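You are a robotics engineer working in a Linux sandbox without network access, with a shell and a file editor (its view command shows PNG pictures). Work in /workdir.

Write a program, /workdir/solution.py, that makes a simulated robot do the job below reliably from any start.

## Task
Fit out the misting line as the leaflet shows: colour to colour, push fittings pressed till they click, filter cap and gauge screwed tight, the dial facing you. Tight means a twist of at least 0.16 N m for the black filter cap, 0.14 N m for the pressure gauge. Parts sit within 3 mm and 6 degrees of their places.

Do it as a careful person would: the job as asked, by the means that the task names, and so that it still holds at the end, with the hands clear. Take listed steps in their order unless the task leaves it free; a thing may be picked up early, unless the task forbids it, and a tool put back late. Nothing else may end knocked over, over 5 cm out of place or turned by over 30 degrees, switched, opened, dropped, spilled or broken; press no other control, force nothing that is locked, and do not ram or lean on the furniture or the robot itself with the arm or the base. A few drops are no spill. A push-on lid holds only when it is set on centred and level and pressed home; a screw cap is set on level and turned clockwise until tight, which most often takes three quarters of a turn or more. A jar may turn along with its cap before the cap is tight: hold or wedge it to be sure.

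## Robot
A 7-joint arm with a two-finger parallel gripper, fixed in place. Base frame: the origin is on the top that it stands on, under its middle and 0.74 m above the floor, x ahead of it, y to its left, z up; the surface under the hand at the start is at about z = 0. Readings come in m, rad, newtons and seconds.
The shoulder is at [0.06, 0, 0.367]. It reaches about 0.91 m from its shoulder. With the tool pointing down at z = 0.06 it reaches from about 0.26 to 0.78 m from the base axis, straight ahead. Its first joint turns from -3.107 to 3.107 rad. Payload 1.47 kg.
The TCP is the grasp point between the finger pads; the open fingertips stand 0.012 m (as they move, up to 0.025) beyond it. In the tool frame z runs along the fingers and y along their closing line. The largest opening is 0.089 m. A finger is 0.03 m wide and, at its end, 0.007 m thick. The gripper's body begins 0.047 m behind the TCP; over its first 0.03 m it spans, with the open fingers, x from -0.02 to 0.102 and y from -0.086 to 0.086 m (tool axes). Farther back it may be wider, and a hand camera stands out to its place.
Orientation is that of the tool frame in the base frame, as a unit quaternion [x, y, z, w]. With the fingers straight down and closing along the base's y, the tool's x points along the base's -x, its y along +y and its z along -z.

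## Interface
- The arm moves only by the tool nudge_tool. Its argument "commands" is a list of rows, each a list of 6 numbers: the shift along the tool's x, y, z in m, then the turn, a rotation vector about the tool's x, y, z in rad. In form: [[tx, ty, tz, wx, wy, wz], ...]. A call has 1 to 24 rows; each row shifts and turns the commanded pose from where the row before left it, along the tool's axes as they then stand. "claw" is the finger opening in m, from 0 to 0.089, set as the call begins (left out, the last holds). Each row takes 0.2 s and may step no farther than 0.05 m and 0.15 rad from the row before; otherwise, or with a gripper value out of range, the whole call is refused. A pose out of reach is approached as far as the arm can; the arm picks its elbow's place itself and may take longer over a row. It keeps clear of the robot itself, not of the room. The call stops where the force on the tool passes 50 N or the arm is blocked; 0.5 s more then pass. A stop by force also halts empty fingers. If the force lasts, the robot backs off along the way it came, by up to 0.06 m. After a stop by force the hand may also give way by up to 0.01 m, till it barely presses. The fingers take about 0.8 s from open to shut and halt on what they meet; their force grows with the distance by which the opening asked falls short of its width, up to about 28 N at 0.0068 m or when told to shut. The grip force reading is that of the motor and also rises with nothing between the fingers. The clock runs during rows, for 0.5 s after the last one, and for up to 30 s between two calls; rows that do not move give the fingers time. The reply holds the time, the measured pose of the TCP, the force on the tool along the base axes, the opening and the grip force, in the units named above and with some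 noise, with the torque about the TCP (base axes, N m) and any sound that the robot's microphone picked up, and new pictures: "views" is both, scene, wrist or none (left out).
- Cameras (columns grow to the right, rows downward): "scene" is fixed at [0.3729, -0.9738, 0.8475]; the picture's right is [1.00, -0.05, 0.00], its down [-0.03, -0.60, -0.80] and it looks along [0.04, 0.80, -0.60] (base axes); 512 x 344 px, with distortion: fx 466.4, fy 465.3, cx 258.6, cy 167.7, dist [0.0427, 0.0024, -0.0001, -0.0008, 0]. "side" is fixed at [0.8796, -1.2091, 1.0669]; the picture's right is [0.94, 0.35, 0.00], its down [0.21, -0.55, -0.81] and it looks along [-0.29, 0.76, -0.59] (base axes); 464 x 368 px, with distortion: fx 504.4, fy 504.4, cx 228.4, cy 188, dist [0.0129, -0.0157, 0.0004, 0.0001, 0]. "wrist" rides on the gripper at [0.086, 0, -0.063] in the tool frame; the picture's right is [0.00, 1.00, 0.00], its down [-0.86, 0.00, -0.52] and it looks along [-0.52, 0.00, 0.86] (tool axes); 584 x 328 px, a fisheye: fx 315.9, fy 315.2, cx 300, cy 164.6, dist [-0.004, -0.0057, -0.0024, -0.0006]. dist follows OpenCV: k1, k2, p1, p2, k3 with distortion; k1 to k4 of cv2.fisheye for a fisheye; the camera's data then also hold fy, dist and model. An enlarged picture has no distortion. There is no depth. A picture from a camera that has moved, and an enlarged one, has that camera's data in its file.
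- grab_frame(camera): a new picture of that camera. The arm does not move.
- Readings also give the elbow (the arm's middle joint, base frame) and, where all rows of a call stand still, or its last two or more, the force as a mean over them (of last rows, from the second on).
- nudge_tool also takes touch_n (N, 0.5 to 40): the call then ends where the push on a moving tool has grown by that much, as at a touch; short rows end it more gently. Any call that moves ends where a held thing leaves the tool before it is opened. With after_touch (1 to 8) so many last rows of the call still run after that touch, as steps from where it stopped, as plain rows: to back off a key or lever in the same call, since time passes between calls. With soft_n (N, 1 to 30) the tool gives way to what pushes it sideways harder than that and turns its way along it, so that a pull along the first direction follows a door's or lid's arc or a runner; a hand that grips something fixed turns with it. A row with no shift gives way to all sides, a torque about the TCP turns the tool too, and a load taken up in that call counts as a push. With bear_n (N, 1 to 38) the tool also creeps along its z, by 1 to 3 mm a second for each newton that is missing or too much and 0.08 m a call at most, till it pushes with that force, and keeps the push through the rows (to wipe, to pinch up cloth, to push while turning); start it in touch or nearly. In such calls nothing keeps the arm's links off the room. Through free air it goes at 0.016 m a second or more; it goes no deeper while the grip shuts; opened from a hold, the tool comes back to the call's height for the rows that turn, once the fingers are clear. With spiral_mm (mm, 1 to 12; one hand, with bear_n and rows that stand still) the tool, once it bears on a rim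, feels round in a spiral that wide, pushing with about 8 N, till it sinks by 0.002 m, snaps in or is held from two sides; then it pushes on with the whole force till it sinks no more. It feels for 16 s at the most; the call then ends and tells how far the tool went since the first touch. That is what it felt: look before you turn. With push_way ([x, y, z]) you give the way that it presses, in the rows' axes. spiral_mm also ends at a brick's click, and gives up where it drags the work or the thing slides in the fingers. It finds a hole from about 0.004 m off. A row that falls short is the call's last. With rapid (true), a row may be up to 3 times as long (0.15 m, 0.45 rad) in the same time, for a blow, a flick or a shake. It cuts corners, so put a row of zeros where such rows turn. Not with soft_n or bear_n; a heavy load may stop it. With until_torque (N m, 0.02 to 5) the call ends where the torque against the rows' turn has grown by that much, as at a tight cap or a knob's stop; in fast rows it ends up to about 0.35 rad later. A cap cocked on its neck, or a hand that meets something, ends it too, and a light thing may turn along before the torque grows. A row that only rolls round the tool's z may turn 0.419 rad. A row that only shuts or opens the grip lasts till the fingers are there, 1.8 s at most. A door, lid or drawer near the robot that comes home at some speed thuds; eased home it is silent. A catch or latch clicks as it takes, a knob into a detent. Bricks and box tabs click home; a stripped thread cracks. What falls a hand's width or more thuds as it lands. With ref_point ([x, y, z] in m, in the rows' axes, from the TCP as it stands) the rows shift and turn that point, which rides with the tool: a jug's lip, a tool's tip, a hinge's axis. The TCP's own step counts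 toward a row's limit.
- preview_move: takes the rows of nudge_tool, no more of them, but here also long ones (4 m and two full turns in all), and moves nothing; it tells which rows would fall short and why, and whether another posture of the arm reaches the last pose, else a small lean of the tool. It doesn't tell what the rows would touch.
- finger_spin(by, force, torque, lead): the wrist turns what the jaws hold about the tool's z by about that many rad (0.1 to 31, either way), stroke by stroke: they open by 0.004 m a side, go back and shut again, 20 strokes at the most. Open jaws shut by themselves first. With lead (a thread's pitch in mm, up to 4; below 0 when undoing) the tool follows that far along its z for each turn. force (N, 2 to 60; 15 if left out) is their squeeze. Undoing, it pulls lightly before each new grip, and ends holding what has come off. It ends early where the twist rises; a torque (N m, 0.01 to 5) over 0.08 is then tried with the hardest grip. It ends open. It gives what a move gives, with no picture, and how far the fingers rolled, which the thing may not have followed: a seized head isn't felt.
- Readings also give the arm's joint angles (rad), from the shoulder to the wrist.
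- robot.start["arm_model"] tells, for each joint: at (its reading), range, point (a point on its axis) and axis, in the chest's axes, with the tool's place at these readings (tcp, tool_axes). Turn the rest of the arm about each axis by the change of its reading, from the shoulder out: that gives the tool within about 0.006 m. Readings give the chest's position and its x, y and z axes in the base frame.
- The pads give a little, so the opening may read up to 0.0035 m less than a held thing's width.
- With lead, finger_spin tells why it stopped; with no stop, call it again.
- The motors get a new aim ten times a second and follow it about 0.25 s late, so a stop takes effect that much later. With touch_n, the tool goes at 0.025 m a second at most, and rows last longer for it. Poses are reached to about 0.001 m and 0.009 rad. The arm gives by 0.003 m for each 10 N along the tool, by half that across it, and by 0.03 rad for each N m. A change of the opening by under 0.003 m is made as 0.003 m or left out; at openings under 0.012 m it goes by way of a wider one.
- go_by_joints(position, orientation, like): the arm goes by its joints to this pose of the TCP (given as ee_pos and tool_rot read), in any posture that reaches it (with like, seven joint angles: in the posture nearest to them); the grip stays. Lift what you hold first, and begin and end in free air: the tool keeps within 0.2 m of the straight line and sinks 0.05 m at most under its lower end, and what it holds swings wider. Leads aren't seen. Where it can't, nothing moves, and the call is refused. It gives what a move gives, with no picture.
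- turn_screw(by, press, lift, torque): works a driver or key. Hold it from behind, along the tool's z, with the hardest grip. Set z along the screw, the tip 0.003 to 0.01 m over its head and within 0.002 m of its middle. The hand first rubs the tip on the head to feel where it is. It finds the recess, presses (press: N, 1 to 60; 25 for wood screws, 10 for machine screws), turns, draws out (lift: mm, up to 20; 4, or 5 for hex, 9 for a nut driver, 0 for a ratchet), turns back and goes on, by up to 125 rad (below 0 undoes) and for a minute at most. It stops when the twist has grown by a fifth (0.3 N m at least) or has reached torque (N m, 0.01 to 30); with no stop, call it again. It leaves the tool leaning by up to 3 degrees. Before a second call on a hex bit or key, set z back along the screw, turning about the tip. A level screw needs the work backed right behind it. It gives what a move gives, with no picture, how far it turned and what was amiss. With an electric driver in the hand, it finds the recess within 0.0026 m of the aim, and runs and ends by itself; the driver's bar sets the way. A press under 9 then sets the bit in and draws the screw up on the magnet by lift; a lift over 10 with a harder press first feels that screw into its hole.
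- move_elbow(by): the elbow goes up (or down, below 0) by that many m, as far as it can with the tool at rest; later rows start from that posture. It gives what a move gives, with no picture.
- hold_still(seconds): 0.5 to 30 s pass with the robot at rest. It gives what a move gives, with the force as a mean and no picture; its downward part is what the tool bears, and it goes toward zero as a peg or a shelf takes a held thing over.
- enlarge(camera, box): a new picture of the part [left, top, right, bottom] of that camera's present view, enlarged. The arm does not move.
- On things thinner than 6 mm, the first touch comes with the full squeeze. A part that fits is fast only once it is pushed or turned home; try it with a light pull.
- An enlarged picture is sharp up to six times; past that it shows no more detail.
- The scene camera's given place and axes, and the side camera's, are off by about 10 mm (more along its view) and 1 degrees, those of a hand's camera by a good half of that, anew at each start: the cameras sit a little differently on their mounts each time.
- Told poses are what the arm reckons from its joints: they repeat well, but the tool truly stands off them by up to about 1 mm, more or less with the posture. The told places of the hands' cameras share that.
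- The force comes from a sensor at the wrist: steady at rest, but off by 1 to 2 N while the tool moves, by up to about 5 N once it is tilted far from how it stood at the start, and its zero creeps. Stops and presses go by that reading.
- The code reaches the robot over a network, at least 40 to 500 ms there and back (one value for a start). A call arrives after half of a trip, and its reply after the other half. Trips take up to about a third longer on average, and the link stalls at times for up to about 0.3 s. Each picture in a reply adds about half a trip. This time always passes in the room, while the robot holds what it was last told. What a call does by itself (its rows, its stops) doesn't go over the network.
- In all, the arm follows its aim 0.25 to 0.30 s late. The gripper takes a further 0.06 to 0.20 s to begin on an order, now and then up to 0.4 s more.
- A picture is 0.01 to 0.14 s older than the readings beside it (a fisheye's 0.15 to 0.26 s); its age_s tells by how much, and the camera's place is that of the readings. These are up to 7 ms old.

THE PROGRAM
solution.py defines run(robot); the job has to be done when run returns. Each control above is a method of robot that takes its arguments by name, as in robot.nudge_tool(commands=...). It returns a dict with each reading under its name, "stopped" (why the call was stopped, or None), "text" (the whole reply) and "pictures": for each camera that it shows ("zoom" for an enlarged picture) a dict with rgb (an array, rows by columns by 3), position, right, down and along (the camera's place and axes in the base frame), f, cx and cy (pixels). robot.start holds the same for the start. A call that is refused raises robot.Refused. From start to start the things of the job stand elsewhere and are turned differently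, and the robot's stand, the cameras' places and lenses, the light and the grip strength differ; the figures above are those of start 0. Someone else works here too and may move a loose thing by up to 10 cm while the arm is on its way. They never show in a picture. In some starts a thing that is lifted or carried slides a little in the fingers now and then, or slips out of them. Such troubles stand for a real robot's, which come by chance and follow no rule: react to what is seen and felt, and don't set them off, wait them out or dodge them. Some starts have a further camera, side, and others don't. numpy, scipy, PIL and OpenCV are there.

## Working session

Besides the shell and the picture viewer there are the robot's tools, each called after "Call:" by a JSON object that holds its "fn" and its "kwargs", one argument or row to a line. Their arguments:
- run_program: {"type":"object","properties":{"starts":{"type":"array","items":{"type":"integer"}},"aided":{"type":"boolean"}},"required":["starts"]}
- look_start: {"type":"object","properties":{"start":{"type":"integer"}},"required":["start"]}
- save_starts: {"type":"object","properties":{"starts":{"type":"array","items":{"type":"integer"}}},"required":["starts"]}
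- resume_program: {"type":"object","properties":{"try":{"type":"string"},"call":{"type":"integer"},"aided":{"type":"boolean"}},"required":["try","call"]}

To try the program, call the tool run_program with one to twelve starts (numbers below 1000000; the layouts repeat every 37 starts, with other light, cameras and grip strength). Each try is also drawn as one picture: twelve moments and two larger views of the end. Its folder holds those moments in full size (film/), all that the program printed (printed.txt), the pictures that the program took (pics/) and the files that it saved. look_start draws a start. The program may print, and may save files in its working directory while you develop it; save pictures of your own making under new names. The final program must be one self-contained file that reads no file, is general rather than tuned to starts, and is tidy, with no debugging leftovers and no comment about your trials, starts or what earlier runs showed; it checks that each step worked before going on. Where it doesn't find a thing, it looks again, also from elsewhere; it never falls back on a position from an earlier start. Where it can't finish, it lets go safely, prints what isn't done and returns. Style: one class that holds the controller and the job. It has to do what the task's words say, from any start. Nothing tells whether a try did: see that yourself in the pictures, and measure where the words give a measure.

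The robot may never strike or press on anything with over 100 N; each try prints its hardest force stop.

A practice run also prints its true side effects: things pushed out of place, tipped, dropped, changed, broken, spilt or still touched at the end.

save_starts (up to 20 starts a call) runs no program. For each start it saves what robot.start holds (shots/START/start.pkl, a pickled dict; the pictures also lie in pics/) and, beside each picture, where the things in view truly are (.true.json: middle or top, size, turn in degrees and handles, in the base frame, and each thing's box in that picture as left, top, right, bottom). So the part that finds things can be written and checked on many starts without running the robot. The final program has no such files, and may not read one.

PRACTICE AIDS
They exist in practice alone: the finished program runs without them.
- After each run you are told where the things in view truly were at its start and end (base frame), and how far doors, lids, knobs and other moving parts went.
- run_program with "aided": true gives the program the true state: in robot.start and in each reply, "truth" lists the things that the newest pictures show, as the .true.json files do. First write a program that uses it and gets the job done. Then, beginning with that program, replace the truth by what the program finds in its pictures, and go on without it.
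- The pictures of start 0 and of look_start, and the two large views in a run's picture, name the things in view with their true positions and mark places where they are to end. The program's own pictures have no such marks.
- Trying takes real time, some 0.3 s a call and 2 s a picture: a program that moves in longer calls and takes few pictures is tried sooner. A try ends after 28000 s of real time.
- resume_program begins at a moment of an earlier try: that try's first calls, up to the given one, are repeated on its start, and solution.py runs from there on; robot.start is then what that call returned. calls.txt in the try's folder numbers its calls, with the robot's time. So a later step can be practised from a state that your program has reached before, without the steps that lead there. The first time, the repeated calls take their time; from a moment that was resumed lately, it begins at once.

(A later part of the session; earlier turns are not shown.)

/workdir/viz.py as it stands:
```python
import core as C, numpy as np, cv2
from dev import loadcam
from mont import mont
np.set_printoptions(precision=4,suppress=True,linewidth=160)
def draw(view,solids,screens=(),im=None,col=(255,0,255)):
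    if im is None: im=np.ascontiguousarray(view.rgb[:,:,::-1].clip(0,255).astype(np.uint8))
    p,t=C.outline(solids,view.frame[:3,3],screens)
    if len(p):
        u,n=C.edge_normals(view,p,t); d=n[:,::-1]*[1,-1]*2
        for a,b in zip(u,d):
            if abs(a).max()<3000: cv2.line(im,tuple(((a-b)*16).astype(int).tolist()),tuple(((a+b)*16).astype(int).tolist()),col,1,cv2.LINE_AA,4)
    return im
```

```bash
cd /workdir && wc -l src/*.py core.py devrun.py && cat src/a_head.py src/b_solids.py
```

```text
   105 src/a_head.py
   147 src/b_solids.py
   157 src/c_models.py
   353 src/d_vision.py
   151 src/e_robot.py
   131 src/f_grasps.py
   754 src/g_fitter.py
  1798 core.py
    88 devrun.py
  3684 total
"""Fit out the misting line in the order of the leaflet.

Every thing is modelled as a few turned or box-shaped solids. The models serve to
measure poses in enlarged wrist pictures and to keep the arm clear of the bench.
Poses are 4 x 4 matrices in the base frame, lengths are metres unless marked mm.
"""
import itertools
from contextlib import suppress
from functools import lru_cache
from types import SimpleNamespace

import cv2
import numpy as np
from scipy.spatial import ConvexHull
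from scipy.spatial.transform import Rotation

MM = 0.001
EAST, NORTH, UP = np.eye(3)


# ---------------------------------------------------------------- poses

def unit(v):
    return v / np.maximum(np.linalg.norm(v, axis=-1, keepdims=True), 1e-12)


def pose(rot=np.eye(3), pos=(0, 0, 0)):
    out = np.eye(4)
    out[:3, :3], out[:3, 3] = rot, pos
    return out


def shift(*pos):
    return pose(pos=np.ravel(pos))


def turn(rotvec):
    return pose(Rotation.from_rotvec(rotvec).as_matrix())


def screw(step):
    """The pose of three shifts and a rotation vector."""
    return shift(step[:3]) @ turn(step[3:])


def inverse(frame):
    return pose(frame[:3, :3].T, -frame[:3, 3] @ frame[:3, :3])


def carry(frame, points):
    return np.asarray(points) @ frame[:3, :3].T + frame[:3, 3]


def carry_each(frames, points):
    return points @ frames[:, :3, :3].transpose(0, 2, 1) + frames[:, None, :3, 3]


def level_pose(x, y, angle):
    return shift(x, y, 0) @ turn(angle * UP)


def about(point, rotvec):
    """The motion that turns space about a point."""
    return shift(point) @ turn(rotvec) @ shift(-np.asarray(point))


def twist(frame):
    """The inverse of screw."""
    return np.r_[frame[:3, 3], Rotation.from_matrix(frame[:3, :3]).as_rotvec()]


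def aimed(z, x_hint, pos=(0, 0, 0)):
    """A pose with the given z axis and its x axis as near to x_hint as can be."""
    z = unit(np.asarray(z, float))
    x = x_hint - z * (z @ x_hint)
    x = unit(x if np.linalg.norm(x) > 1e-6 else np.cross(z, np.roll(x_hint, 1)))
    return pose(np.c_[x, np.cross(z, x), z], pos)


def heading(angle):
    return np.array([np.cos(angle), np.sin(angle), 0])


def bearing(v):
    return np.arctan2(v[1], v[0])


def angle_between(a, b):
    return np.arccos(np.clip(a @ b, -1, 1))


def wrap(angle):
    return (angle + np.pi) % (2 * np.pi) - np.pi


def ramp(value, low, high):
    return np.clip((value - low) / (high - low), 0, 1)


def spaced(low, high, step):
    """The middles of equal pieces of an interval, none longer than step."""
    count = max(1, int(np.ceil(abs(high - low) / step)))
    return low + (high - low) * (np.arange(count) + 0.5) / count


# ---------------------------------------------------------------- solids

CELL = 0.2 * MM


def lathe(profile, frame=np.eye(4), step=2.0):
    """A turned solid. Rows: height and radius in mm, paint of the band that follows."""
    section = np.array([row[:2] for row in profile], float) * MM
    low, high, radius = section[:, 0].min(), section[:, 0].max(), section[:, 1].max()
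    corner = np.array([low, -radius]) - 6 * MM
    size = np.ceil((np.array([high, radius]) + 6 * MM - corner) / CELL).astype(int)
    inside = np.zeros(size, np.uint8)
    for side in (1, -1):
        polygon = ((section * [1, side] - corner) / CELL)[:, ::-1]
        cv2.fillPoly(inside, [np.round(polygon * 16).astype(np.int32)], 1, shift=4)
    field = cv2.distanceTransform(1 - inside, cv2.DIST_L2, 5) - cv2.distanceTransform(inside, cv2.DIST_L2, 5)

    def circle(height, r, pitch):
        angles = spaced(0, 2 * np.pi, min(0.5, pitch * MM / max(r, 1e-4)))
        out = np.c_[np.cos(angles), np.sin(angles), 0 * angles]
        return out * r + height * UP, out

    edges, skin = [], []
    for i, (height, r) in enumerate(section):
        if r > 0:
            points, out = circle(height, r, step)
            edges.append(np.c_[points, np.cross(UP, out)])
        if i + 1 < len(section):
            run = section[i + 1] - section[i]
            along = unit(run)
            for t in spaced(0, 1, 1.3 * step * MM / np.linalg.norm(run)):
                points, out = circle(*(section[i] + t * run), 1.3 * step)
                paint = np.full(len(points), PAINTS.index(profile[i][2]))
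                skin.append(np.c_[points, out * along[0] - UP * along[1], paint])
    return bounded(SimpleNamespace(frame=frame, section=section, corner=corner, field=field * CELL, step=step * MM,
                                   middle=(low + high) / 2 * UP, half=np.array([radius, radius, (high - low) / 2]),
                                   edges=np.vstack(edges), skin=np.vstack(skin)))


def block(low, high, paint="any", frame=np.eye(4), step=10.0):
    """A box between two corners given in mm."""
    low, high = np.minimum(low, high) * MM, np.maximum(low, high) * MM
    edges, skin = [], []
    for axis in range(3):
        others = [(axis + 1) % 3, (axis + 2) % 3]
        for a, b in itertools.product(*[(low[k], high[k]) for k in others]):
            edges += [np.r_[np.roll([t, a, b], axis), np.eye(3)[axis]] for t in spaced(low[axis], high[axis], step * MM)]
        grid = list(itertools.product(*[spaced(low[k], high[k], step * MM) for k in others]))
        for level, sign in ((low[axis], -1), (high[axis], 1)):
            skin += [np.r_[np.roll([level, a, b], axis), sign * np.eye(3)[axis], PAINTS.index(paint)] for a, b in grid]
    return bounded(SimpleNamespace(frame=frame, section=None, middle=(low + high) / 2, half=(high - low) / 2,
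                                   edges=np.array(edges), skin=np.array(skin)))


def placed(shape, frame):
    """A shape, which is a list of solids, moved to a pose."""
    return [bounded(SimpleNamespace(**{**vars(solid), "frame": frame @ solid.frame})) for solid in shape]


def bounded(solid):
    """The solid with the corners of its bounding box in the frame that it is placed in."""
    middle, extent = carry(solid.frame, solid.middle), abs(solid.frame[:3, :3]) @ solid.half
    solid.bounds = np.array([middle - extent, middle + extent])
    return solid


def distance(shape, points, reach=0.1):
    """Signed distance of points from a shape, exact enough up to reach."""
    flat = points.reshape(-1, 3)
    nearest, columns = np.full(len(flat), reach), flat.T.copy()
    bounds = np.reshape([solid.bounds for solid in shape], (-1, 2, 3)) + [[-reach], [reach]]
    for index in np.flatnonzero(((bounds[:, 0] < columns.max(1)) & (bounds[:, 1] > columns.min(1))).all(1)):
        solid, (low, high) = shape[index], bounds[index]
        near = np.flatnonzero((columns[2] < high[2]) & (columns[0] > low[0]) & (columns[0] < high[0])
                              & (columns[1] > low[1]) & (columns[1] < high[1]) & (columns[2] > low[2]))
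        if not len(near):
            continue
        local = (flat[near] - solid.frame[:3, 3]) @ solid.frame[:3, :3]
        over = abs(local - solid.middle) - solid.half
        if solid.section is None:
            gap = np.linalg.norm(np.maximum(over, 0), axis=1) + np.minimum(over.max(1), 0)
        else:
            radial = np.hypot(local[:, 0], local[:, 1])
            cell = np.round((np.c_[local[:, 2], radial] - solid.corner) / CELL).astype(int)
            cell = np.clip(cell, 0, np.array(solid.field.shape) - 1)
            hull = np.hypot(np.maximum(radial - solid.half[0], 0), np.maximum(over[:, 2], 0))
            gap = solid.field[cell[:, 0], cell[:, 1]]
            gap = np.where(hull > 0, np.maximum(gap, hull), gap)
        nearest[near] = np.minimum(nearest[near], gap)
    return nearest.reshape(points.shape[:-1])


# A line of sight is probed finely where it leaves a thing, and again where it passes the hand.
SIGHT_STEPS = np.cumsum(np.minimum(0.7 * 1.15 ** np.arange(36), 9)) * MM
HAND_STEPS = np.arange(50, 135, 7) * MM


def in_sight(points, eye, screens):
    """Which points can be seen from eye past the screening solids."""
    if not len(points):
        return np.zeros(0, bool)
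    rays = eye - points
    length = np.linalg.norm(rays, axis=1)[:, None]
    steps = np.minimum(SIGHT_STEPS, length - 0.03) / length
    if length.min() > SIGHT_STEPS[-1]:
        steps = np.c_[steps, 1 - HAND_STEPS / length]
    return distance(screens, points[:, None] + rays[:, None] * steps[..., None], MM).min(1) > -0.35 * MM


def outline(shape, eye, screens=()):
    """Points and tangents of the shape's edges and limbs that can be seen from eye."""
    rows = []
    for solid in shape:
        found = [solid.edges]
        if solid.section is not None:
            local = carry(inverse(solid.frame), eye)
            for (z0, r0), (z1, r1) in zip(solid.section, solid.section[1:]):
                if z1 - z0 < 1.5 * MM:
                    continue
                cosine = (r0 + (r1 - r0) / (z1 - z0) * (local[2] - z0)) / max(np.hypot(*local[:2]), 1e-9)
                for side in (1, -1) if abs(cosine) < 1 else ():
                    out = heading(bearing(local) + side * np.arccos(cosine))
                    first, last = out * r0 + z0 * UP, out * r1 + z1 * UP
                    t = spaced(0, 1, 0.7 * solid.step / (z1 - z0))[:, None]
                    found.append(np.c_[first + t * (last - first), np.tile(unit(last - first), (len(t), 1))])
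        found = np.vstack(found)
        rows.append(np.c_[carry(solid.frame, found[:, :3]), found[:, 3:] @ solid.frame[:3, :3].T])
    rows = np.vstack(rows)
    rows = rows[in_sight(rows[:, :3], eye, list(shape) + list(screens))]
    return rows[:, :3], rows[:, 3:]


def surface(shape, eye, screens=(), most=400):
    """Points, paints and apparent areas of the shape's faces that can be seen from eye."""
    rows = np.vstack([np.c_[carry(s.frame, s.skin[:, :3]), s.skin[:, 3:6] @ s.frame[:3, :3].T, s.skin[:, 6]]
                      for s in shape])
    facing = (unit(eye - rows[:, :3]) * rows[:, 3:6]).sum(1)
    keep = np.flatnonzero((facing > 0.15) & (rows[:, 6] != PAINTS.index("any")))
    keep = keep[np.unique(np.linspace(0, len(keep) - 1, most).astype(int))] if len(keep) else keep
    keep = keep[in_sight(rows[keep, :3], eye, list(shape) + list(screens))]
    return rows[keep, :3], rows[keep, 6].astype(int), facing[keep]


def hull_points(shape):
    return np.vstack([carry(s.frame, np.vstack([s.skin[:, :3], s.edges[:, :3]])) for s in shape])
```

```bash
cd /workdir && cat src/c_models.py
```

```text
# ---------------------------------------------------------------- the things

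PAINTS = ("any", "blue", "yellow", "green", "red", "orange", "brass", "black", "grey", "white")
COLOURS, RISER_LENGTHS = ("blue", "yellow", "green"), (74, 94, 114)
ALONG_X = turn(np.pi / 2 * NORTH)


def riser(c, length):
    top = length - 11
    return [lathe([(0, 0, c), (0, 5, c), (1, 6, c), (13, 6, c), (13, 9, c), (18, 9, c), (19, 8, c), (19, 7, c),
                   (top - 5, 7, c), (top - 4, 8.5, c), (top - 1, 8.5, c), (top, 7.5, c), (top, 5, c),
                   (length - 1, 5, c), (length, 4, c), (length, 0, c)])]


def valve(c):
    k = "black"
    return [lathe([(10, 0, k), (10, 5.3, k), (1.2, 5.3, k), (0, 6.5, k), (0, 10.5, k), (11.5, 10.5, c), (11.5, 11, c),
                   (13.5, 13, c), (26, 13, c), (28, 11, c), (28, 4, k), (36, 4, k), (37, 3, k), (37, 0, k)])]


def nozzle(c):
    w = "white"
    return [lathe([(10, 0, "any"), (10, 4.3, "any"), (1.2, 4.3, c), (0, 5.5, c), (0, 9, c), (16, 9, c), (21, 3, c),
                   (21, 1.5, "any"), (26, 1.5, w), (26, 2, w), (29, 7.5, w), (31, 7.5, w), (31, 0, w)], step=1.5)]


def port(paint, top):
    return [lathe([(top - 15, 0, "any"), (top - 15, 11.5, paint), (top, 11.5, paint), (top, 7.5, paint),
                   (top - 1.2, 6.3, "any"), (top - 13, 6.3, "any"), (top - 13, 0, "any")], step=1.5)]


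SHAPES = {
    "screen": [lathe([(0, 0, "orange"), (0, 14, "orange"), (1, 15, "orange"), (9, 15, "orange"), (9, 14.2, "grey"),
                      (57, 14.2, "orange"), (57, 15, "orange"), (65, 15, "orange"), (66, 14, "orange"),
                      (66, 0, "orange")], step=2.5)],
    "cap": [lathe([(27, 0, "black"), (27, 24, "black"), (0, 24, "black"), (0, 28, "black"), (31, 28, "black"),
                   (32, 27, "black"), (32, 0, "black")], step=3)],
    "gauge": [lathe([(0, 0, "brass"), (0, 5, "brass"), (1, 6, "brass"), (12, 6, "brass"), (12, 8.8, "brass"),
                     (20, 8.8, "brass"), (20, 5, "brass"), (27, 5, "brass"), (27, 0, "brass")], step=1.5),
              lathe([(-9, 0, "white"), (-9, 19, "any"), (-9, 22, "black"), (7, 22, "black"), (9, 20, "black"),
                     (9, 0, "black")], shift(0, 0, 48 * MM) @ ALONG_X, 2.5)],
    "knob": [lathe([(12, 0, "any"), (12, 4.8, "any"), (1.2, 4.8, "red"), (0, 6, "red"), (0, 11, "red"),
                    (13.5, 11, "red"), (13.5, 18.2, "red"), (23, 18.2, "red"), (25, 16, "red"), (25, 0, "red")])],
    "bung": [lathe([(0, 0, "white"), (0, 5, "white"), (1, 6, "white"), (12, 6, "white"), (12, 10, "white"),
                    (13, 11, "white"), (25, 11, "white"), (26, 10, "white"), (26, 0, "white")], step=1.5)],
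}
for colour, length in zip(COLOURS, RISER_LENGTHS):
    SHAPES.update({colour + " riser": riser(colour, length), colour + " valve": valve(colour),
                   colour + " nozzle": nozzle(colour)})

# The line's frame: origin on the bench under the blue port, x towards the bung, y towards the leaflet.
BOWL_X, TAP_X, GAUGE_X, BUNG_X, PORT_PITCH, PORT_TOP = -195, -130, -65, 160, 55, 66
PORTS = {"bowl": BOWL_X, "tap": TAP_X, "brass port": GAUGE_X, "blue port": 0, "yellow port": PORT_PITCH,
         "green port": 2 * PORT_PITCH, "grey port": BUNG_X}
SHAPES.update({paint + " port": port(paint, PORT_TOP) for paint in COLOURS + ("brass", "grey")})
SHAPES["tap"] = [lathe([(17, 0, "any"), (17, 15, "brass"), (57, 15, "brass"), (58, 14, "brass"), (58, 4.5, "brass"),
                        (68, 4.5, "brass"), (69, 3.5, "brass"), (69, 0, "brass")], step=1.5)]
SHAPES["bowl"] = [lathe([(12, 0, "any"), (12, 28, "grey"), (63, 28, "grey"), (63, 23.5, "grey"), (75, 23.5, "grey"),
                         (75, 17.5, "grey"), (73, 15.5, "any"), (22, 15.5, "any"), (22, 0, "any")])]


def rod(x0, x1, radius, paint):
    return lathe([(x0, 0, paint), (x0, radius, paint), (x1, radius, paint), (x1, 0, paint)],
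                 shift(0, 0, 32 * MM) @ ALONG_X, 5)


PIPE = [rod(-172, 176, 13.5, "grey"), rod(176, 190, 16, "black"), rod(-257, -222, 9, "brass")]
CLAMPS = [solid for x in (-97, 27.5, 135) for solid in (rod(x - 5, x + 5, 16, "black"),
                                                      block((x - 5, -19, 12), (x + 5, 19, 34), "black"))]
BOARD = block((-250, -42, 0), (195, 42, 12), step=20)
LINE = PIPE + CLAMPS + [BOARD]

# The leaflet's frame: origin at the middle of its foot, y towards its back.
SHEET = turn(-0.47 * EAST)
LEAFLET = [block((-212, -2, 0), (212, 40, 299), frame=SHEET, step=20), block((-212, 40, 0), (212, 195, 70), step=50)]
HOLDER, HOLDER_FLOOR = [block((-70, -28, 0), (150, 28, 22))], 9 * MM
# Kept clear, in the line's frame: the bung's stand past the bowl and the wall behind the leaflet.
SURROUNDS = [block((-357, -57, 0), (-303, -3, 21)), block((-1500, 470, 0), (1500, 600, 1500), step=500)]


def part(x, seat, rest, rim, base, paint, bands, lead=0):
    """A part's place on the line, in mm: its foot when home, when set in lightly and when it meets its base.

    bands are where it is pinched (low, high, radius, cost); lead is the pitch of its thread, if it has one.
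    """
    return SimpleNamespace(seat=shift(x * MM, 0, seat * MM), rest=(rest - seat) * MM, travel=(rim - seat) * MM,
                           base=base, paint=paint, bands=bands, lead=lead * MM)


PARTS = {
    "screen": part(BOWL_X, 22, 22, 75, "bowl", "orange", [(57, 65, 15, 0)]),
    "cap": part(BOWL_X, 63, 72, 88, "bowl", "black", [(8, 31, 28.5, 0)], 3),
    "gauge": part(GAUGE_X, 54, 58, PORT_TOP, "brass port", "black", [(48, 48, 22, 0), (12, 20, 8.8, 1)], 1.33),
    "knob": part(TAP_X, 58, 59, 69, "tap", "red", [(13.5, 23, 18.5, 0)]),
    "bung": part(BUNG_X, 54, 55, PORT_TOP, "grey port", "white", [(13, 25, 11.3, 0)]),
}
LINES = [(c, i * PORT_PITCH, n, PORT_TOP - 13 + n) for i, (c, n) in enumerate(zip(COLOURS, RISER_LENGTHS))]
PARTS.update({c + " riser": part(x, top - n, top - n + 1, PORT_TOP, c + " port", c, [(n - 40, n - 17, 7, 0)])
              for c, x, n, top in LINES})
PARTS.update({c + " valve": part(x, top - 11, top - 10, top, c + " riser", c, [(13.5, 26, 13, 0)])
              for c, x, n, top in LINES})
PARTS.update({c + " nozzle": part(x, top + 17, top + 18, top + 26, c + " valve", c, [(0, 16, 9, 0)])
              for c, x, n, top in LINES})


def middle_of(name):
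    return SHAPES[name][-1].bounds.mean(0)


def length_of(name):
    return SHAPES[name][-1].bounds[1, 2]


def centre_of(name, frame):
    return carry(frame, length_of(name) / 2 * UP)


def top_of(name, frame):
    return carry(frame, length_of(name) * UP)


def slack_of(name):
    """How far a resting part may be off its guessed pose: shifts and turns in the base frame."""
    return [3 * MM, 3 * MM, 3 * MM, 0.1, 0.1, 0.2] if name == "gauge" else [3 * MM, 3 * MM, 0.3 * MM, 0.01, 0.01, 0.2]


def lowest(name, frame):
    return carry(frame, hull_points(SHAPES[name]))[:, 2].min()


def rest_slopes(name):
    """The angles of a turned part's axis over the floor when it lies on a flank."""
    section = SHAPES[name][0].section
    corners = section[ConvexHull(section).vertices]
    slopes = {0.0}
    for first, last in zip(corners, np.roll(corners, -1, 0)):
        run = (last - first) * np.sign(last - first)[0]
        feet = sorted(([first, last] - np.array([length_of(name) / 2, 0])) @ unit(run))
        if run[0] > 5 * MM and min(first[1], last[1]) > 0 and feet[0] < 3 * MM and feet[1] > -3 * MM:
            slopes.add(round(bearing(run), 1) and bearing(run))
    return slopes


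@lru_cache(None)
def rest_poses(name, floor):
    """The ways in which a part can rest on a floor, with its middle over the origin."""
    turns = [aimed(heading(angle) + np.tan(slope) * UP, UP) for slope in ([0] if name == "gauge" else rest_slopes(name))
             for angle in spaced(0, 2 * np.pi, 0.011 / length_of(name))]
    if name == "gauge":
        turns += [rot @ turn(np.pi * UP) for rot in turns]
    else:
        turns += [np.eye(4)] + ([] if name == "screen" else [turn(np.pi * EAST)])
    frames = [rot @ shift(-middle_of(name)) for rot in turns]
    frames = [shift(0, 0, floor - lowest(name, frame)) @ frame for frame in frames]
    return frames + ([shift(0, 0, HOLDER_FLOOR)] if "riser" in name else [])
```

```bash
cd /workdir && cat src/d_vision.py
```

```text
# ---------------------------------------------------------------- pictures

WOOD = np.array([1.0, 0.82, 0.65])


def told_frame(picture):
    rot = Rotation.from_matrix(np.c_[picture["right"], picture["down"], picture["along"]]).as_matrix()
    return pose(rot, picture["position"])


def make_view(picture, correction=np.eye(4), balance=1):
    """A picture with its corrected camera pose; balance is the gain that makes the bench look like WOOD."""
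    told = told_frame(picture)
    return SimpleNamespace(told=told, frame=told @ correction, rgb=np.asarray(picture["rgb"], np.float32),
                           focal=np.array([picture["f"], picture.get("fy", picture["f"])]),
                           centre=np.array([picture["cx"], picture["cy"]]), balance=balance, cache={},
                           fisheye=picture["dist"] if picture.get("model") == "fisheye" else None)


def project(view, points):
    local = (points - view.frame[:3, 3]) @ view.frame[:3, :3]
    if view.fisheye is None:
        flat = local[..., :2] / np.maximum(local[..., 2:], 1e-3)
    else:
        angle = np.arctan2(np.hypot(local[..., :1], local[..., 1:2]), local[..., 2:])
        flat = unit(local[..., :2]) * angle * np.polyval([*view.fisheye[::-1], 1], angle ** 2)
    return flat * view.focal + view.centre


def on_level(view, pixels, height):
    """Where the rays through pixels meet a level plane."""
    flat = (np.asarray(pixels, float) - view.centre) / view.focal
    if view.fisheye is not None:
        angle = bent = np.linalg.norm(flat, axis=-1, keepdims=True)
        for _ in range(5):
            angle = bent / np.polyval([*view.fisheye[::-1], 1], angle ** 2)
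        flat = unit(flat) * np.tan(angle)
    rays = np.concatenate([flat, np.ones_like(flat[..., :1])], -1) @ view.frame[:3, :3].T
    return view.frame[:3, 3] + rays * (height - view.frame[2, 3]) / np.minimum(rays[..., 2:], -1e-3)


def framed(view, pixels, border=3):
    return ((pixels >= border) & (pixels < np.array(view.rgb.shape[1::-1]) - border)).all(-1)


def pixels_per_metre(view, point):
    return view.focal[0] / np.linalg.norm(point - view.frame[:3, 3])


def sample(image, pixels):
    pixels = pixels.astype(np.float32)
    return cv2.remap(image, pixels[..., 0], pixels[..., 1], cv2.INTER_LINEAR, borderMode=cv2.BORDER_REPLICATE)


def blurred(view, sigma):
    sigma = 2 ** (round(2 * np.log2(max(sigma, 1))) / 2)
    if sigma not in view.cache:
        view.cache[sigma] = cv2.GaussianBlur(view.rgb, (0, 0), sigma)
    return view.cache[sigma]


def white_balance(images):
    """Gains from the bench, the commonest warm colour in the pictures."""
    rgb = np.vstack([image[::4, ::4].reshape(-1, 3) for image in images])
    warm = rgb[(rgb[:, 0] > 60) & (rgb[:, 0] < 235) & (rgb[:, 0] > 1.2 * rgb[:, 2])]
    if len(warm) < 0.1 * len(rgb):
        warm = rgb[rgb[:, 0] > 30]
    gain = WOOD / np.median(warm / warm[:, :1], axis=0)
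    return (gain / gain.mean()).astype(np.float32)


def paint_maps(view):
    """For each of PAINTS, how well each pixel agrees with it, from 0 to 1."""
    if "paints" not in view.cache:
        raw = blurred(view, 1)
        kept = ramp(raw.max(2, keepdims=True), 255, 240)
        hue, sat, value = cv2.split(cv2.cvtColor(raw * (1 + kept * (view.balance - 1)), cv2.COLOR_RGB2HSV))
        sat = sat * value / (value + 6)
        bench = value[(abs(hue - 30) < 15) & (sat > 0.15) & (sat < 0.55)]
        light = value / (np.median(bench) if bench.size > 0.03 * value.size else 140)

        def hues(low, high, soft):
            return ramp(abs((hue - (low + high) / 2 + 180) % 360 - 180), (high - low) / 2 + soft, (high - low) / 2)

        warm = hues(10, 50, 25)
        plain = warm * ramp(sat, 0.26, 0.13) + (1 - warm) * ramp(sat, 0.42, 0.28)
        maps = dict(
            any=np.ones_like(hue),
            blue=hues(200, 232, 12) * ramp(sat, 0.25, 0.42),
            yellow=hues(42, 66, 6) * np.maximum(ramp(sat, 0.35, 0.52), ramp(hue, 45, 52) * ramp(sat, 0.22, 0.35)),
            green=hues(105, 155, 20) * ramp(sat, 0.15, 0.3),
            red=hues(-15, 7, 6) * ramp(sat, 0.25, 0.42),
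            orange=hues(14, 25, 5) * ramp(sat, 0.42, 0.58),
            brass=hues(33, 58, 6) * ramp(sat, 0.45, 0.62),
            black=np.maximum(plain * np.interp(light, (0.6, 0.9, 1.3, 1.7), (1, 0.55, 0.45, 0)), ramp(light, 0.25, 0.15)),
            grey=np.maximum(plain, 0.6 * ramp(sat, 0.35, 0.25)) * ramp(light, 0.15, 0.3),
            white=plain * ramp(light, 0.5, 0.9))
        view.cache["paints"] = np.stack([maps[paint] for paint in PAINTS]).astype(np.float32)
    return view.cache["paints"]


def edge_normals(view, points, tangents):
    pixels = project(view, points)
    along = unit(project(view, points + 1e-5 * tangents) - pixels)
    return pixels, along[:, ::-1] * [1, -1]


def match_edges(view, points, tangents, reach):
    """For model edge points, the nearby picture edge: its pixel, the edge normal and a weight."""
    pixels, normals = edge_normals(view, points, tangents)
    pitch = max(0.5, reach * pixels_per_metre(view, points.mean(0)) / 10)
    offsets = np.arange(-17, 18) * pitch
    line = pixels[:, None] + normals[:, None] * offsets[:, None]
    image, sideways = blurred(view, 0.8 * pitch), 2 * max(pitch, 1) * (normals[:, ::-1] * [1, -1])[:, None]
    profile = sum(sample(image, line + k * sideways) for k in (-1, 0, 1)) / 3
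    slope = np.linalg.norm(profile[:, 2:] - profile[:, :-2], axis=2) / min(pitch, 1)
    peak = (slope[:, 1:-1] > slope[:, :-2]) & (slope[:, 1:-1] >= slope[:, 2:])
    strength = slope[:, 1:-1] ** 2 / (slope[:, 1:-1] ** 2 + 12 ** 2)
    merit = peak * strength * slope[:, 1:-1] ** 0.3 * np.exp(-0.5 * (offsets[2:-2] / (7 * pitch)) ** 2)
    rows, best = np.arange(len(points)), merit.argmax(1)
    before, at, after = (slope[rows, best + k] for k in range(3))
    offset = offsets[best + 2] + pitch * np.clip(0.5 * (before - after) / np.minimum(before - 2 * at + after, -1e-6), -1, 1)
    weight = (peak * strength)[rows, best] * framed(view, pixels)
    return pixels + normals * offset[:, None], normals, weight


def misses(view, points, matches):
    """How far model points lie off their matched edges, in metres at the thing."""
    pixels, normals, _ = matches
    return ((project(view, points) - pixels) * normals).sum(1) / pixels_per_metre(view, points.mean(0))


def robust_solve(residuals, weights, spread, offset, scale):
    """Parameters that minimise robust residuals under a Gaussian prior centred on -offset."""
    x, free = np.zeros(len(spread)), np.flatnonzero(spread)
    base = residuals(x)
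    jacobian = np.stack([(residuals(1e-6 * np.eye(len(x))[k]) - base) / 1e-6 for k in free], 1)
    prior = 1 / np.asarray(spread)[free] ** 2
    for _ in range(6):
        w = weights / (1 + ((base + jacobian @ x[free]) / scale) ** 2) ** 2 / (0.5 * MM) ** 2
        x[free] = -np.linalg.solve(jacobian.T @ (jacobian * w[:, None]) + np.diag(prior),
                                   jacobian.T @ (w * base) + prior * offset[free])
    return x


def refine(shape, frame, sights, spread, axes=None, reaches=(2.2, 1.6, 1.2, 0.9, 0.6, 0.4, 0.3)):
    """Fit a shape's pose to the edges in sights, which are pairs of a view and what screens it.

    spread is the expected error of the first guess: three shifts and three turns in the pose axes.
    Returns the pose and the share of the outline that the pictures support.
    """
    axes = shift(frame[:3, 3]) if axes is None else axes
    to_axes, total, support = inverse(axes), np.zeros(6), 0.0
    for reach in np.array(reaches) * MM:
        solids, terms = placed(shape, frame), []
        for view, screens in sights:
            points, tangents = outline(solids, view.frame[:3, 3], screens)
            keep = framed(view, project(view, points))
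            if keep.sum() >= 8:
                terms.append((view, points[keep], match_edges(view, points[keep], tangents[keep], reach)))
        if not terms:
            return frame, 0.0

        def residuals(x):
            motion = axes @ screw(x) @ to_axes
            return np.concatenate([misses(view, carry(motion, points), found) for view, points, found in terms])

        weights = np.concatenate([found[2] for _, _, found in terms])
        step = robust_solve(residuals, weights, np.array(spread, float), total, reach)
        frame, total = axes @ screw(step) @ to_axes @ frame, total + step
        support = np.mean(np.minimum(2 * weights, 1) * (abs(residuals(step)) < max(0.35 * MM, reach / 2)))
    return frame, support


def edge_maps(view, sigma):
    """For each of eight directions, how clearly each pixel lies on an edge that faces that way, from 0 to 1."""
    sigma = 2 ** (round(2 * np.log2(max(sigma, 1))) / 2)
    if ("edges", sigma) not in view.cache:
        dx, dy = (cv2.Sobel(blurred(view, sigma), -1, 1 - k, k, scale=0.3 * sigma) for k in (0, 1))
        even, odd = (dx * dx - dy * dy).sum(2), (2 * dx * dy).sum(2)
        maps = np.array([np.maximum(even * np.cos(a) + odd * np.sin(a), 0) for a in np.arange(8) * np.pi / 4], np.float32)
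        view.cache["edges", sigma] = maps / (np.hypot(even, odd) + 25 ** 2)
    return view.cache["edges", sigma]


def probes_of(solids, view, screens):
    """What a picture should show of solids: pixels, map numbers and signed weights, for paints and for edges.

    share is the part of their outline that the screens leave in sight.
    """
    eye = view.frame[:3, 3]
    points, paints, areas = surface(solids, eye, screens, 260)
    rim, tangents = outline(solids, eye)
    seen = np.flatnonzero(in_sight(rim, eye, screens))
    if min(len(points), len(seen)) < 8:
        return None
    weights, share = areas / np.sqrt(np.bincount(paints, areas)[paints]), len(seen) / len(rim)
    rim, tangents = rim[seen[::1 + len(seen) // 120]], tangents[seen[::1 + len(seen) // 120]]
    across = 1.6 * MM * unit(np.cross(tangents, rim - eye))
    halo = np.vstack([rim + across, rim - across])
    depth = np.linspace(-1, 1, 41)[:, None] * 2 * max(np.linalg.norm(s.half) for s in solids)
    halo = halo[distance(solids, halo[:, None] + unit(halo - eye)[:, None] * depth, 2 * MM).min(1) > 0.8 * MM]
    inner, outer = project(view, points), project(view, halo)
    beside = paints[np.linalg.norm(outer[:, None] - inner, axis=2).argmin(1)] if len(halo) else paints[:0]
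    pixels, normals = edge_normals(view, rim, tangents)
    return SimpleNamespace(
        share=share,
        paints=(np.vstack([inner, outer]), np.r_[paints, beside],
                np.r_[weights / weights.sum(), np.full(len(halo), -0.6 / max(len(halo), 1))]),
        edges=(pixels, np.round(bearing(normals.T) * 8 / np.pi).astype(int) % 8, np.full(len(rim), 1 / len(rim))))


def probe_scores(view, maps, probes, slides=np.zeros((1, 2))):
    """How well the maps agree with the probes when these are slid by each of slides."""
    pixels, numbers, weights = probes
    at = np.round(pixels + slides[:, None]).astype(int)
    seen = framed(view, at, 0)
    at = at * seen[..., None]
    return (maps[numbers, at[..., 1], at[..., 0]] * seen) @ weights


def slide_search(shape, frame, view, screens, radius):
    """Slide a guessed pose across the picture, by up to radius, to where paints and edges agree best."""
    probes = probes_of(placed(shape, frame), view, screens)
    if probes is None:
        return -1.0, np.zeros(2)
    scale, best, coarse = pixels_per_metre(view, frame[:3, 3]), np.zeros(2), max(radius / 14, MM)
    for span, pitch in ((radius, coarse), (coarse, 0.3 * MM)):
        steps = np.arange(-(span // pitch), span // pitch + 1) * pitch * scale
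        slides = best + np.stack(np.meshgrid(steps, steps), -1).reshape(-1, 2)
        scores = (0.4 * probe_scores(view, paint_maps(view), probes.paints, slides)
                  + 0.6 * probe_scores(view, edge_maps(view, max(pitch, 0.8 * MM) / 2 * scale), probes.edges, slides))
        best = slides[np.argmax(scores - 1e-5 * np.linalg.norm(slides - best, axis=1))]
    return scores.max() * probes.share ** 0.2, best


def best_fit(shape, guesses, view, screens, radius, spread, axes=None, walls=()):
    """The best of guessed poses once slid across the picture and refined, with its merit from 0 to 1.

    Without axes the shape rests on something and slides level; with them it slides across the line of sight.
    Poses that reach into the walls are left out, and those that hide much of the shape rank lower.
    """
    middle, points, tries = shape[-1].bounds.mean(0), hull_points(shape)[::7], []
    for guess in guesses:
        score, slide = slide_search(shape, guess, view, screens, radius)
        point = carry(guess, middle)
        if axes is None:
            move = on_level(view, project(view, point) + slide, point[2]) - point
        else:
            move = view.frame[:3, :2] @ (slide / view.focal) * ((point - view.frame[:3, 3]) @ view.frame[:3, 2])
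        if distance(walls, carry(guess, points) + move, MM).min() > -4 * MM:
            tries.append((score, shift(move) @ guess))
    tries.sort(key=lambda entry: -entry[0])
    best = SimpleNamespace(merit=0.0, rank=0.0, frame=guesses[0])
    for score, guess in tries[:5]:
        if score > max(0.1, tries[0][0] - 0.15):
            pivot = pose(np.eye(3) if axes is None else axes[:3, :3], carry(guess, middle))
            frame, support = refine(shape, guess, [(view, screens)], spread, pivot)
            probes = probes_of(placed(shape, frame), view, screens)
            if probes:
                paint = max(0, probe_scores(view, paint_maps(view), probes.paints)[0])
                merit = np.sqrt(support * (0.2 + 0.8 * paint))
                if merit * probes.share ** 0.2 > best.rank:
                    best = SimpleNamespace(merit=merit, rank=merit * probes.share ** 0.2, frame=frame, paint=paint, support=support)
    return best


def covered(view, solids):
    """The mask of the pixels that the solids cover."""
    mask = np.zeros(view.rgb.shape[:2], np.uint8)
    for solid in solids:
        points = carry(solid.frame, solid.edges[:, :3])
        points = points[(points - view.frame[:3, 3]) @ view.frame[:3, 2] > 0.01]
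        if len(points) > 2:
            cv2.fillConvexPoly(mask, cv2.convexHull(project(view, points).round().astype(np.int32)), 1)
    return cv2.dilate(mask, np.ones((3, 3), np.uint8)) > 0


def spots(view, paint, size, ignored):
    """Pixels at the middle of patches of a paint, about size across, outside the ignored pixels; best first."""
    shown = paint_maps(view)[PAINTS.index(paint)] * ~ignored
    sigma = 0.3 * size * view.focal[0] / view.frame[2, 3]
    blob = cv2.GaussianBlur(shown, (0, 0), sigma) - cv2.GaussianBlur(shown, (0, 0), 2.5 * sigma)
    window = np.ones((int(3 * sigma) | 1,) * 2, np.uint8)
    rows, columns = np.nonzero((blob == cv2.dilate(blob, window)) & (blob > 0.1))
    pixels = np.c_[columns, rows][np.argsort(-blob[rows, columns])]
    return pixels[np.linalg.norm(on_level(view, pixels, 0)[:, :2], axis=1) < 1]


def agreement(views, frames, points, paints, weights):
    """For each of frames, how well weighted points in that frame show their paints in the views."""
    world = carry_each(frames, points)
    shown, seen = 0, 0
    for view in views:
        at = project(view, world).round().astype(int)
        inside = framed(view, at, 0)
        at = at * inside[..., None]
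        inside &= ~view.hidden[at[..., 1], at[..., 0]]
        shown, seen = shown + paint_maps(view)[paints, at[..., 1], at[..., 0]] * inside, seen + inside
    return (shown / np.maximum(seen, 1)) @ weights


def find_line(views):
    """The line's rough pose, from a blue and a green spot with the rest of the line about them, or None."""
    frames = []
    for view in views:
        blue, green = (on_level(view, spots(view, c, 0.02, view.hidden)[:12], PORT_TOP * MM) for c in ("blue", "green"))
        frames += [level_pose(*b[:2], bearing(g - b) + swing) for b in blue for g in green
                   if abs(np.linalg.norm(g - b) - 2 * PORT_PITCH * MM) < 0.012 for swing in (-0.03, 0, 0.03)]
    if not frames:
        return None
    marks = [(x + dx, dy, z, paint) for x, z, paint in (
        (0, PORT_TOP, "blue"), (PORT_PITCH, PORT_TOP, "yellow"), (2 * PORT_PITCH, PORT_TOP, "green"),
        (BUNG_X, PORT_TOP, "grey"), (GAUGE_X, PORT_TOP, "brass"), (TAP_X, 58, "brass"), (BOWL_X + 15, 70, "grey"),
        (-32, 45, "grey"), (82, 45, "grey")) for dx, dy in ((8, 0), (-8, 0), (0, 8), (0, -8))]
    points, paints = np.array([m[:3] for m in marks]) * MM, np.array([PAINTS.index(m[3]) for m in marks])
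    scores = np.max([agreement([view], np.array(frames), points, paints, np.full(len(marks), 1 / len(marks)))
                     for view in views], axis=0)
    return frames[scores.argmax()] if scores.max() > 0.45 else None


def find_leaflet(views, line):
    """The pose of the leaflet behind the line, from its white margin."""
    across, up = spaced(-0.2, 0.2, 0.02), spaced(0.01, 0.14, 0.02)
    points = np.vstack([[(x, 0, inset) for x in across] + [(s * (0.21 - inset), 0, z) for z in up for s in (1, -1)]
                        for inset in (0.006, -0.006)])
    weights = np.repeat([1, -1], len(points) // 2) / len(points) * 2
    points, best = carry(SHEET, points), line @ shift(0, 0.25, 0)
    for pitch, count in ((0.008, 22), (0.002, 5)):
        steps = np.arange(-count, count + 1) * pitch
        frames = np.array([best @ level_pose(x, y, 5 * angle) for x in steps for y in steps
                           for angle in steps[count - 4:count + 5]])
        scores = agreement(views, frames, points, PAINTS.index("white"), weights)
        best = frames[scores.argmax()]
    return best


def camera_correction(sightings, line):
    """The camera's true pose in its told frame, and the line's pose, from pixels of known points of the line."""
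    def residuals(x):
        errors = []
        for view, point, pixel in sightings:
            view.frame, point = view.told @ screw(x[:6]), carry(line @ screw(x[6:]), point)
            errors.append((project(view, point) - pixel) / pixels_per_metre(view, point))
        return np.concatenate(errors)

    x, spread = np.zeros(12), np.array([6 * MM] * 3 + [0.02] * 3 + [0.02, 0.02, MM, 0, 0, 0.1])
    for scale in (8 * MM, 2 * MM, 0.6 * MM):
        x = x + robust_solve(lambda step: residuals(x + step), np.ones(2 * len(sightings)), spread, x, scale)
    return screw(x[:6]), line @ screw(x[6:]), np.median(abs(residuals(x)))
```

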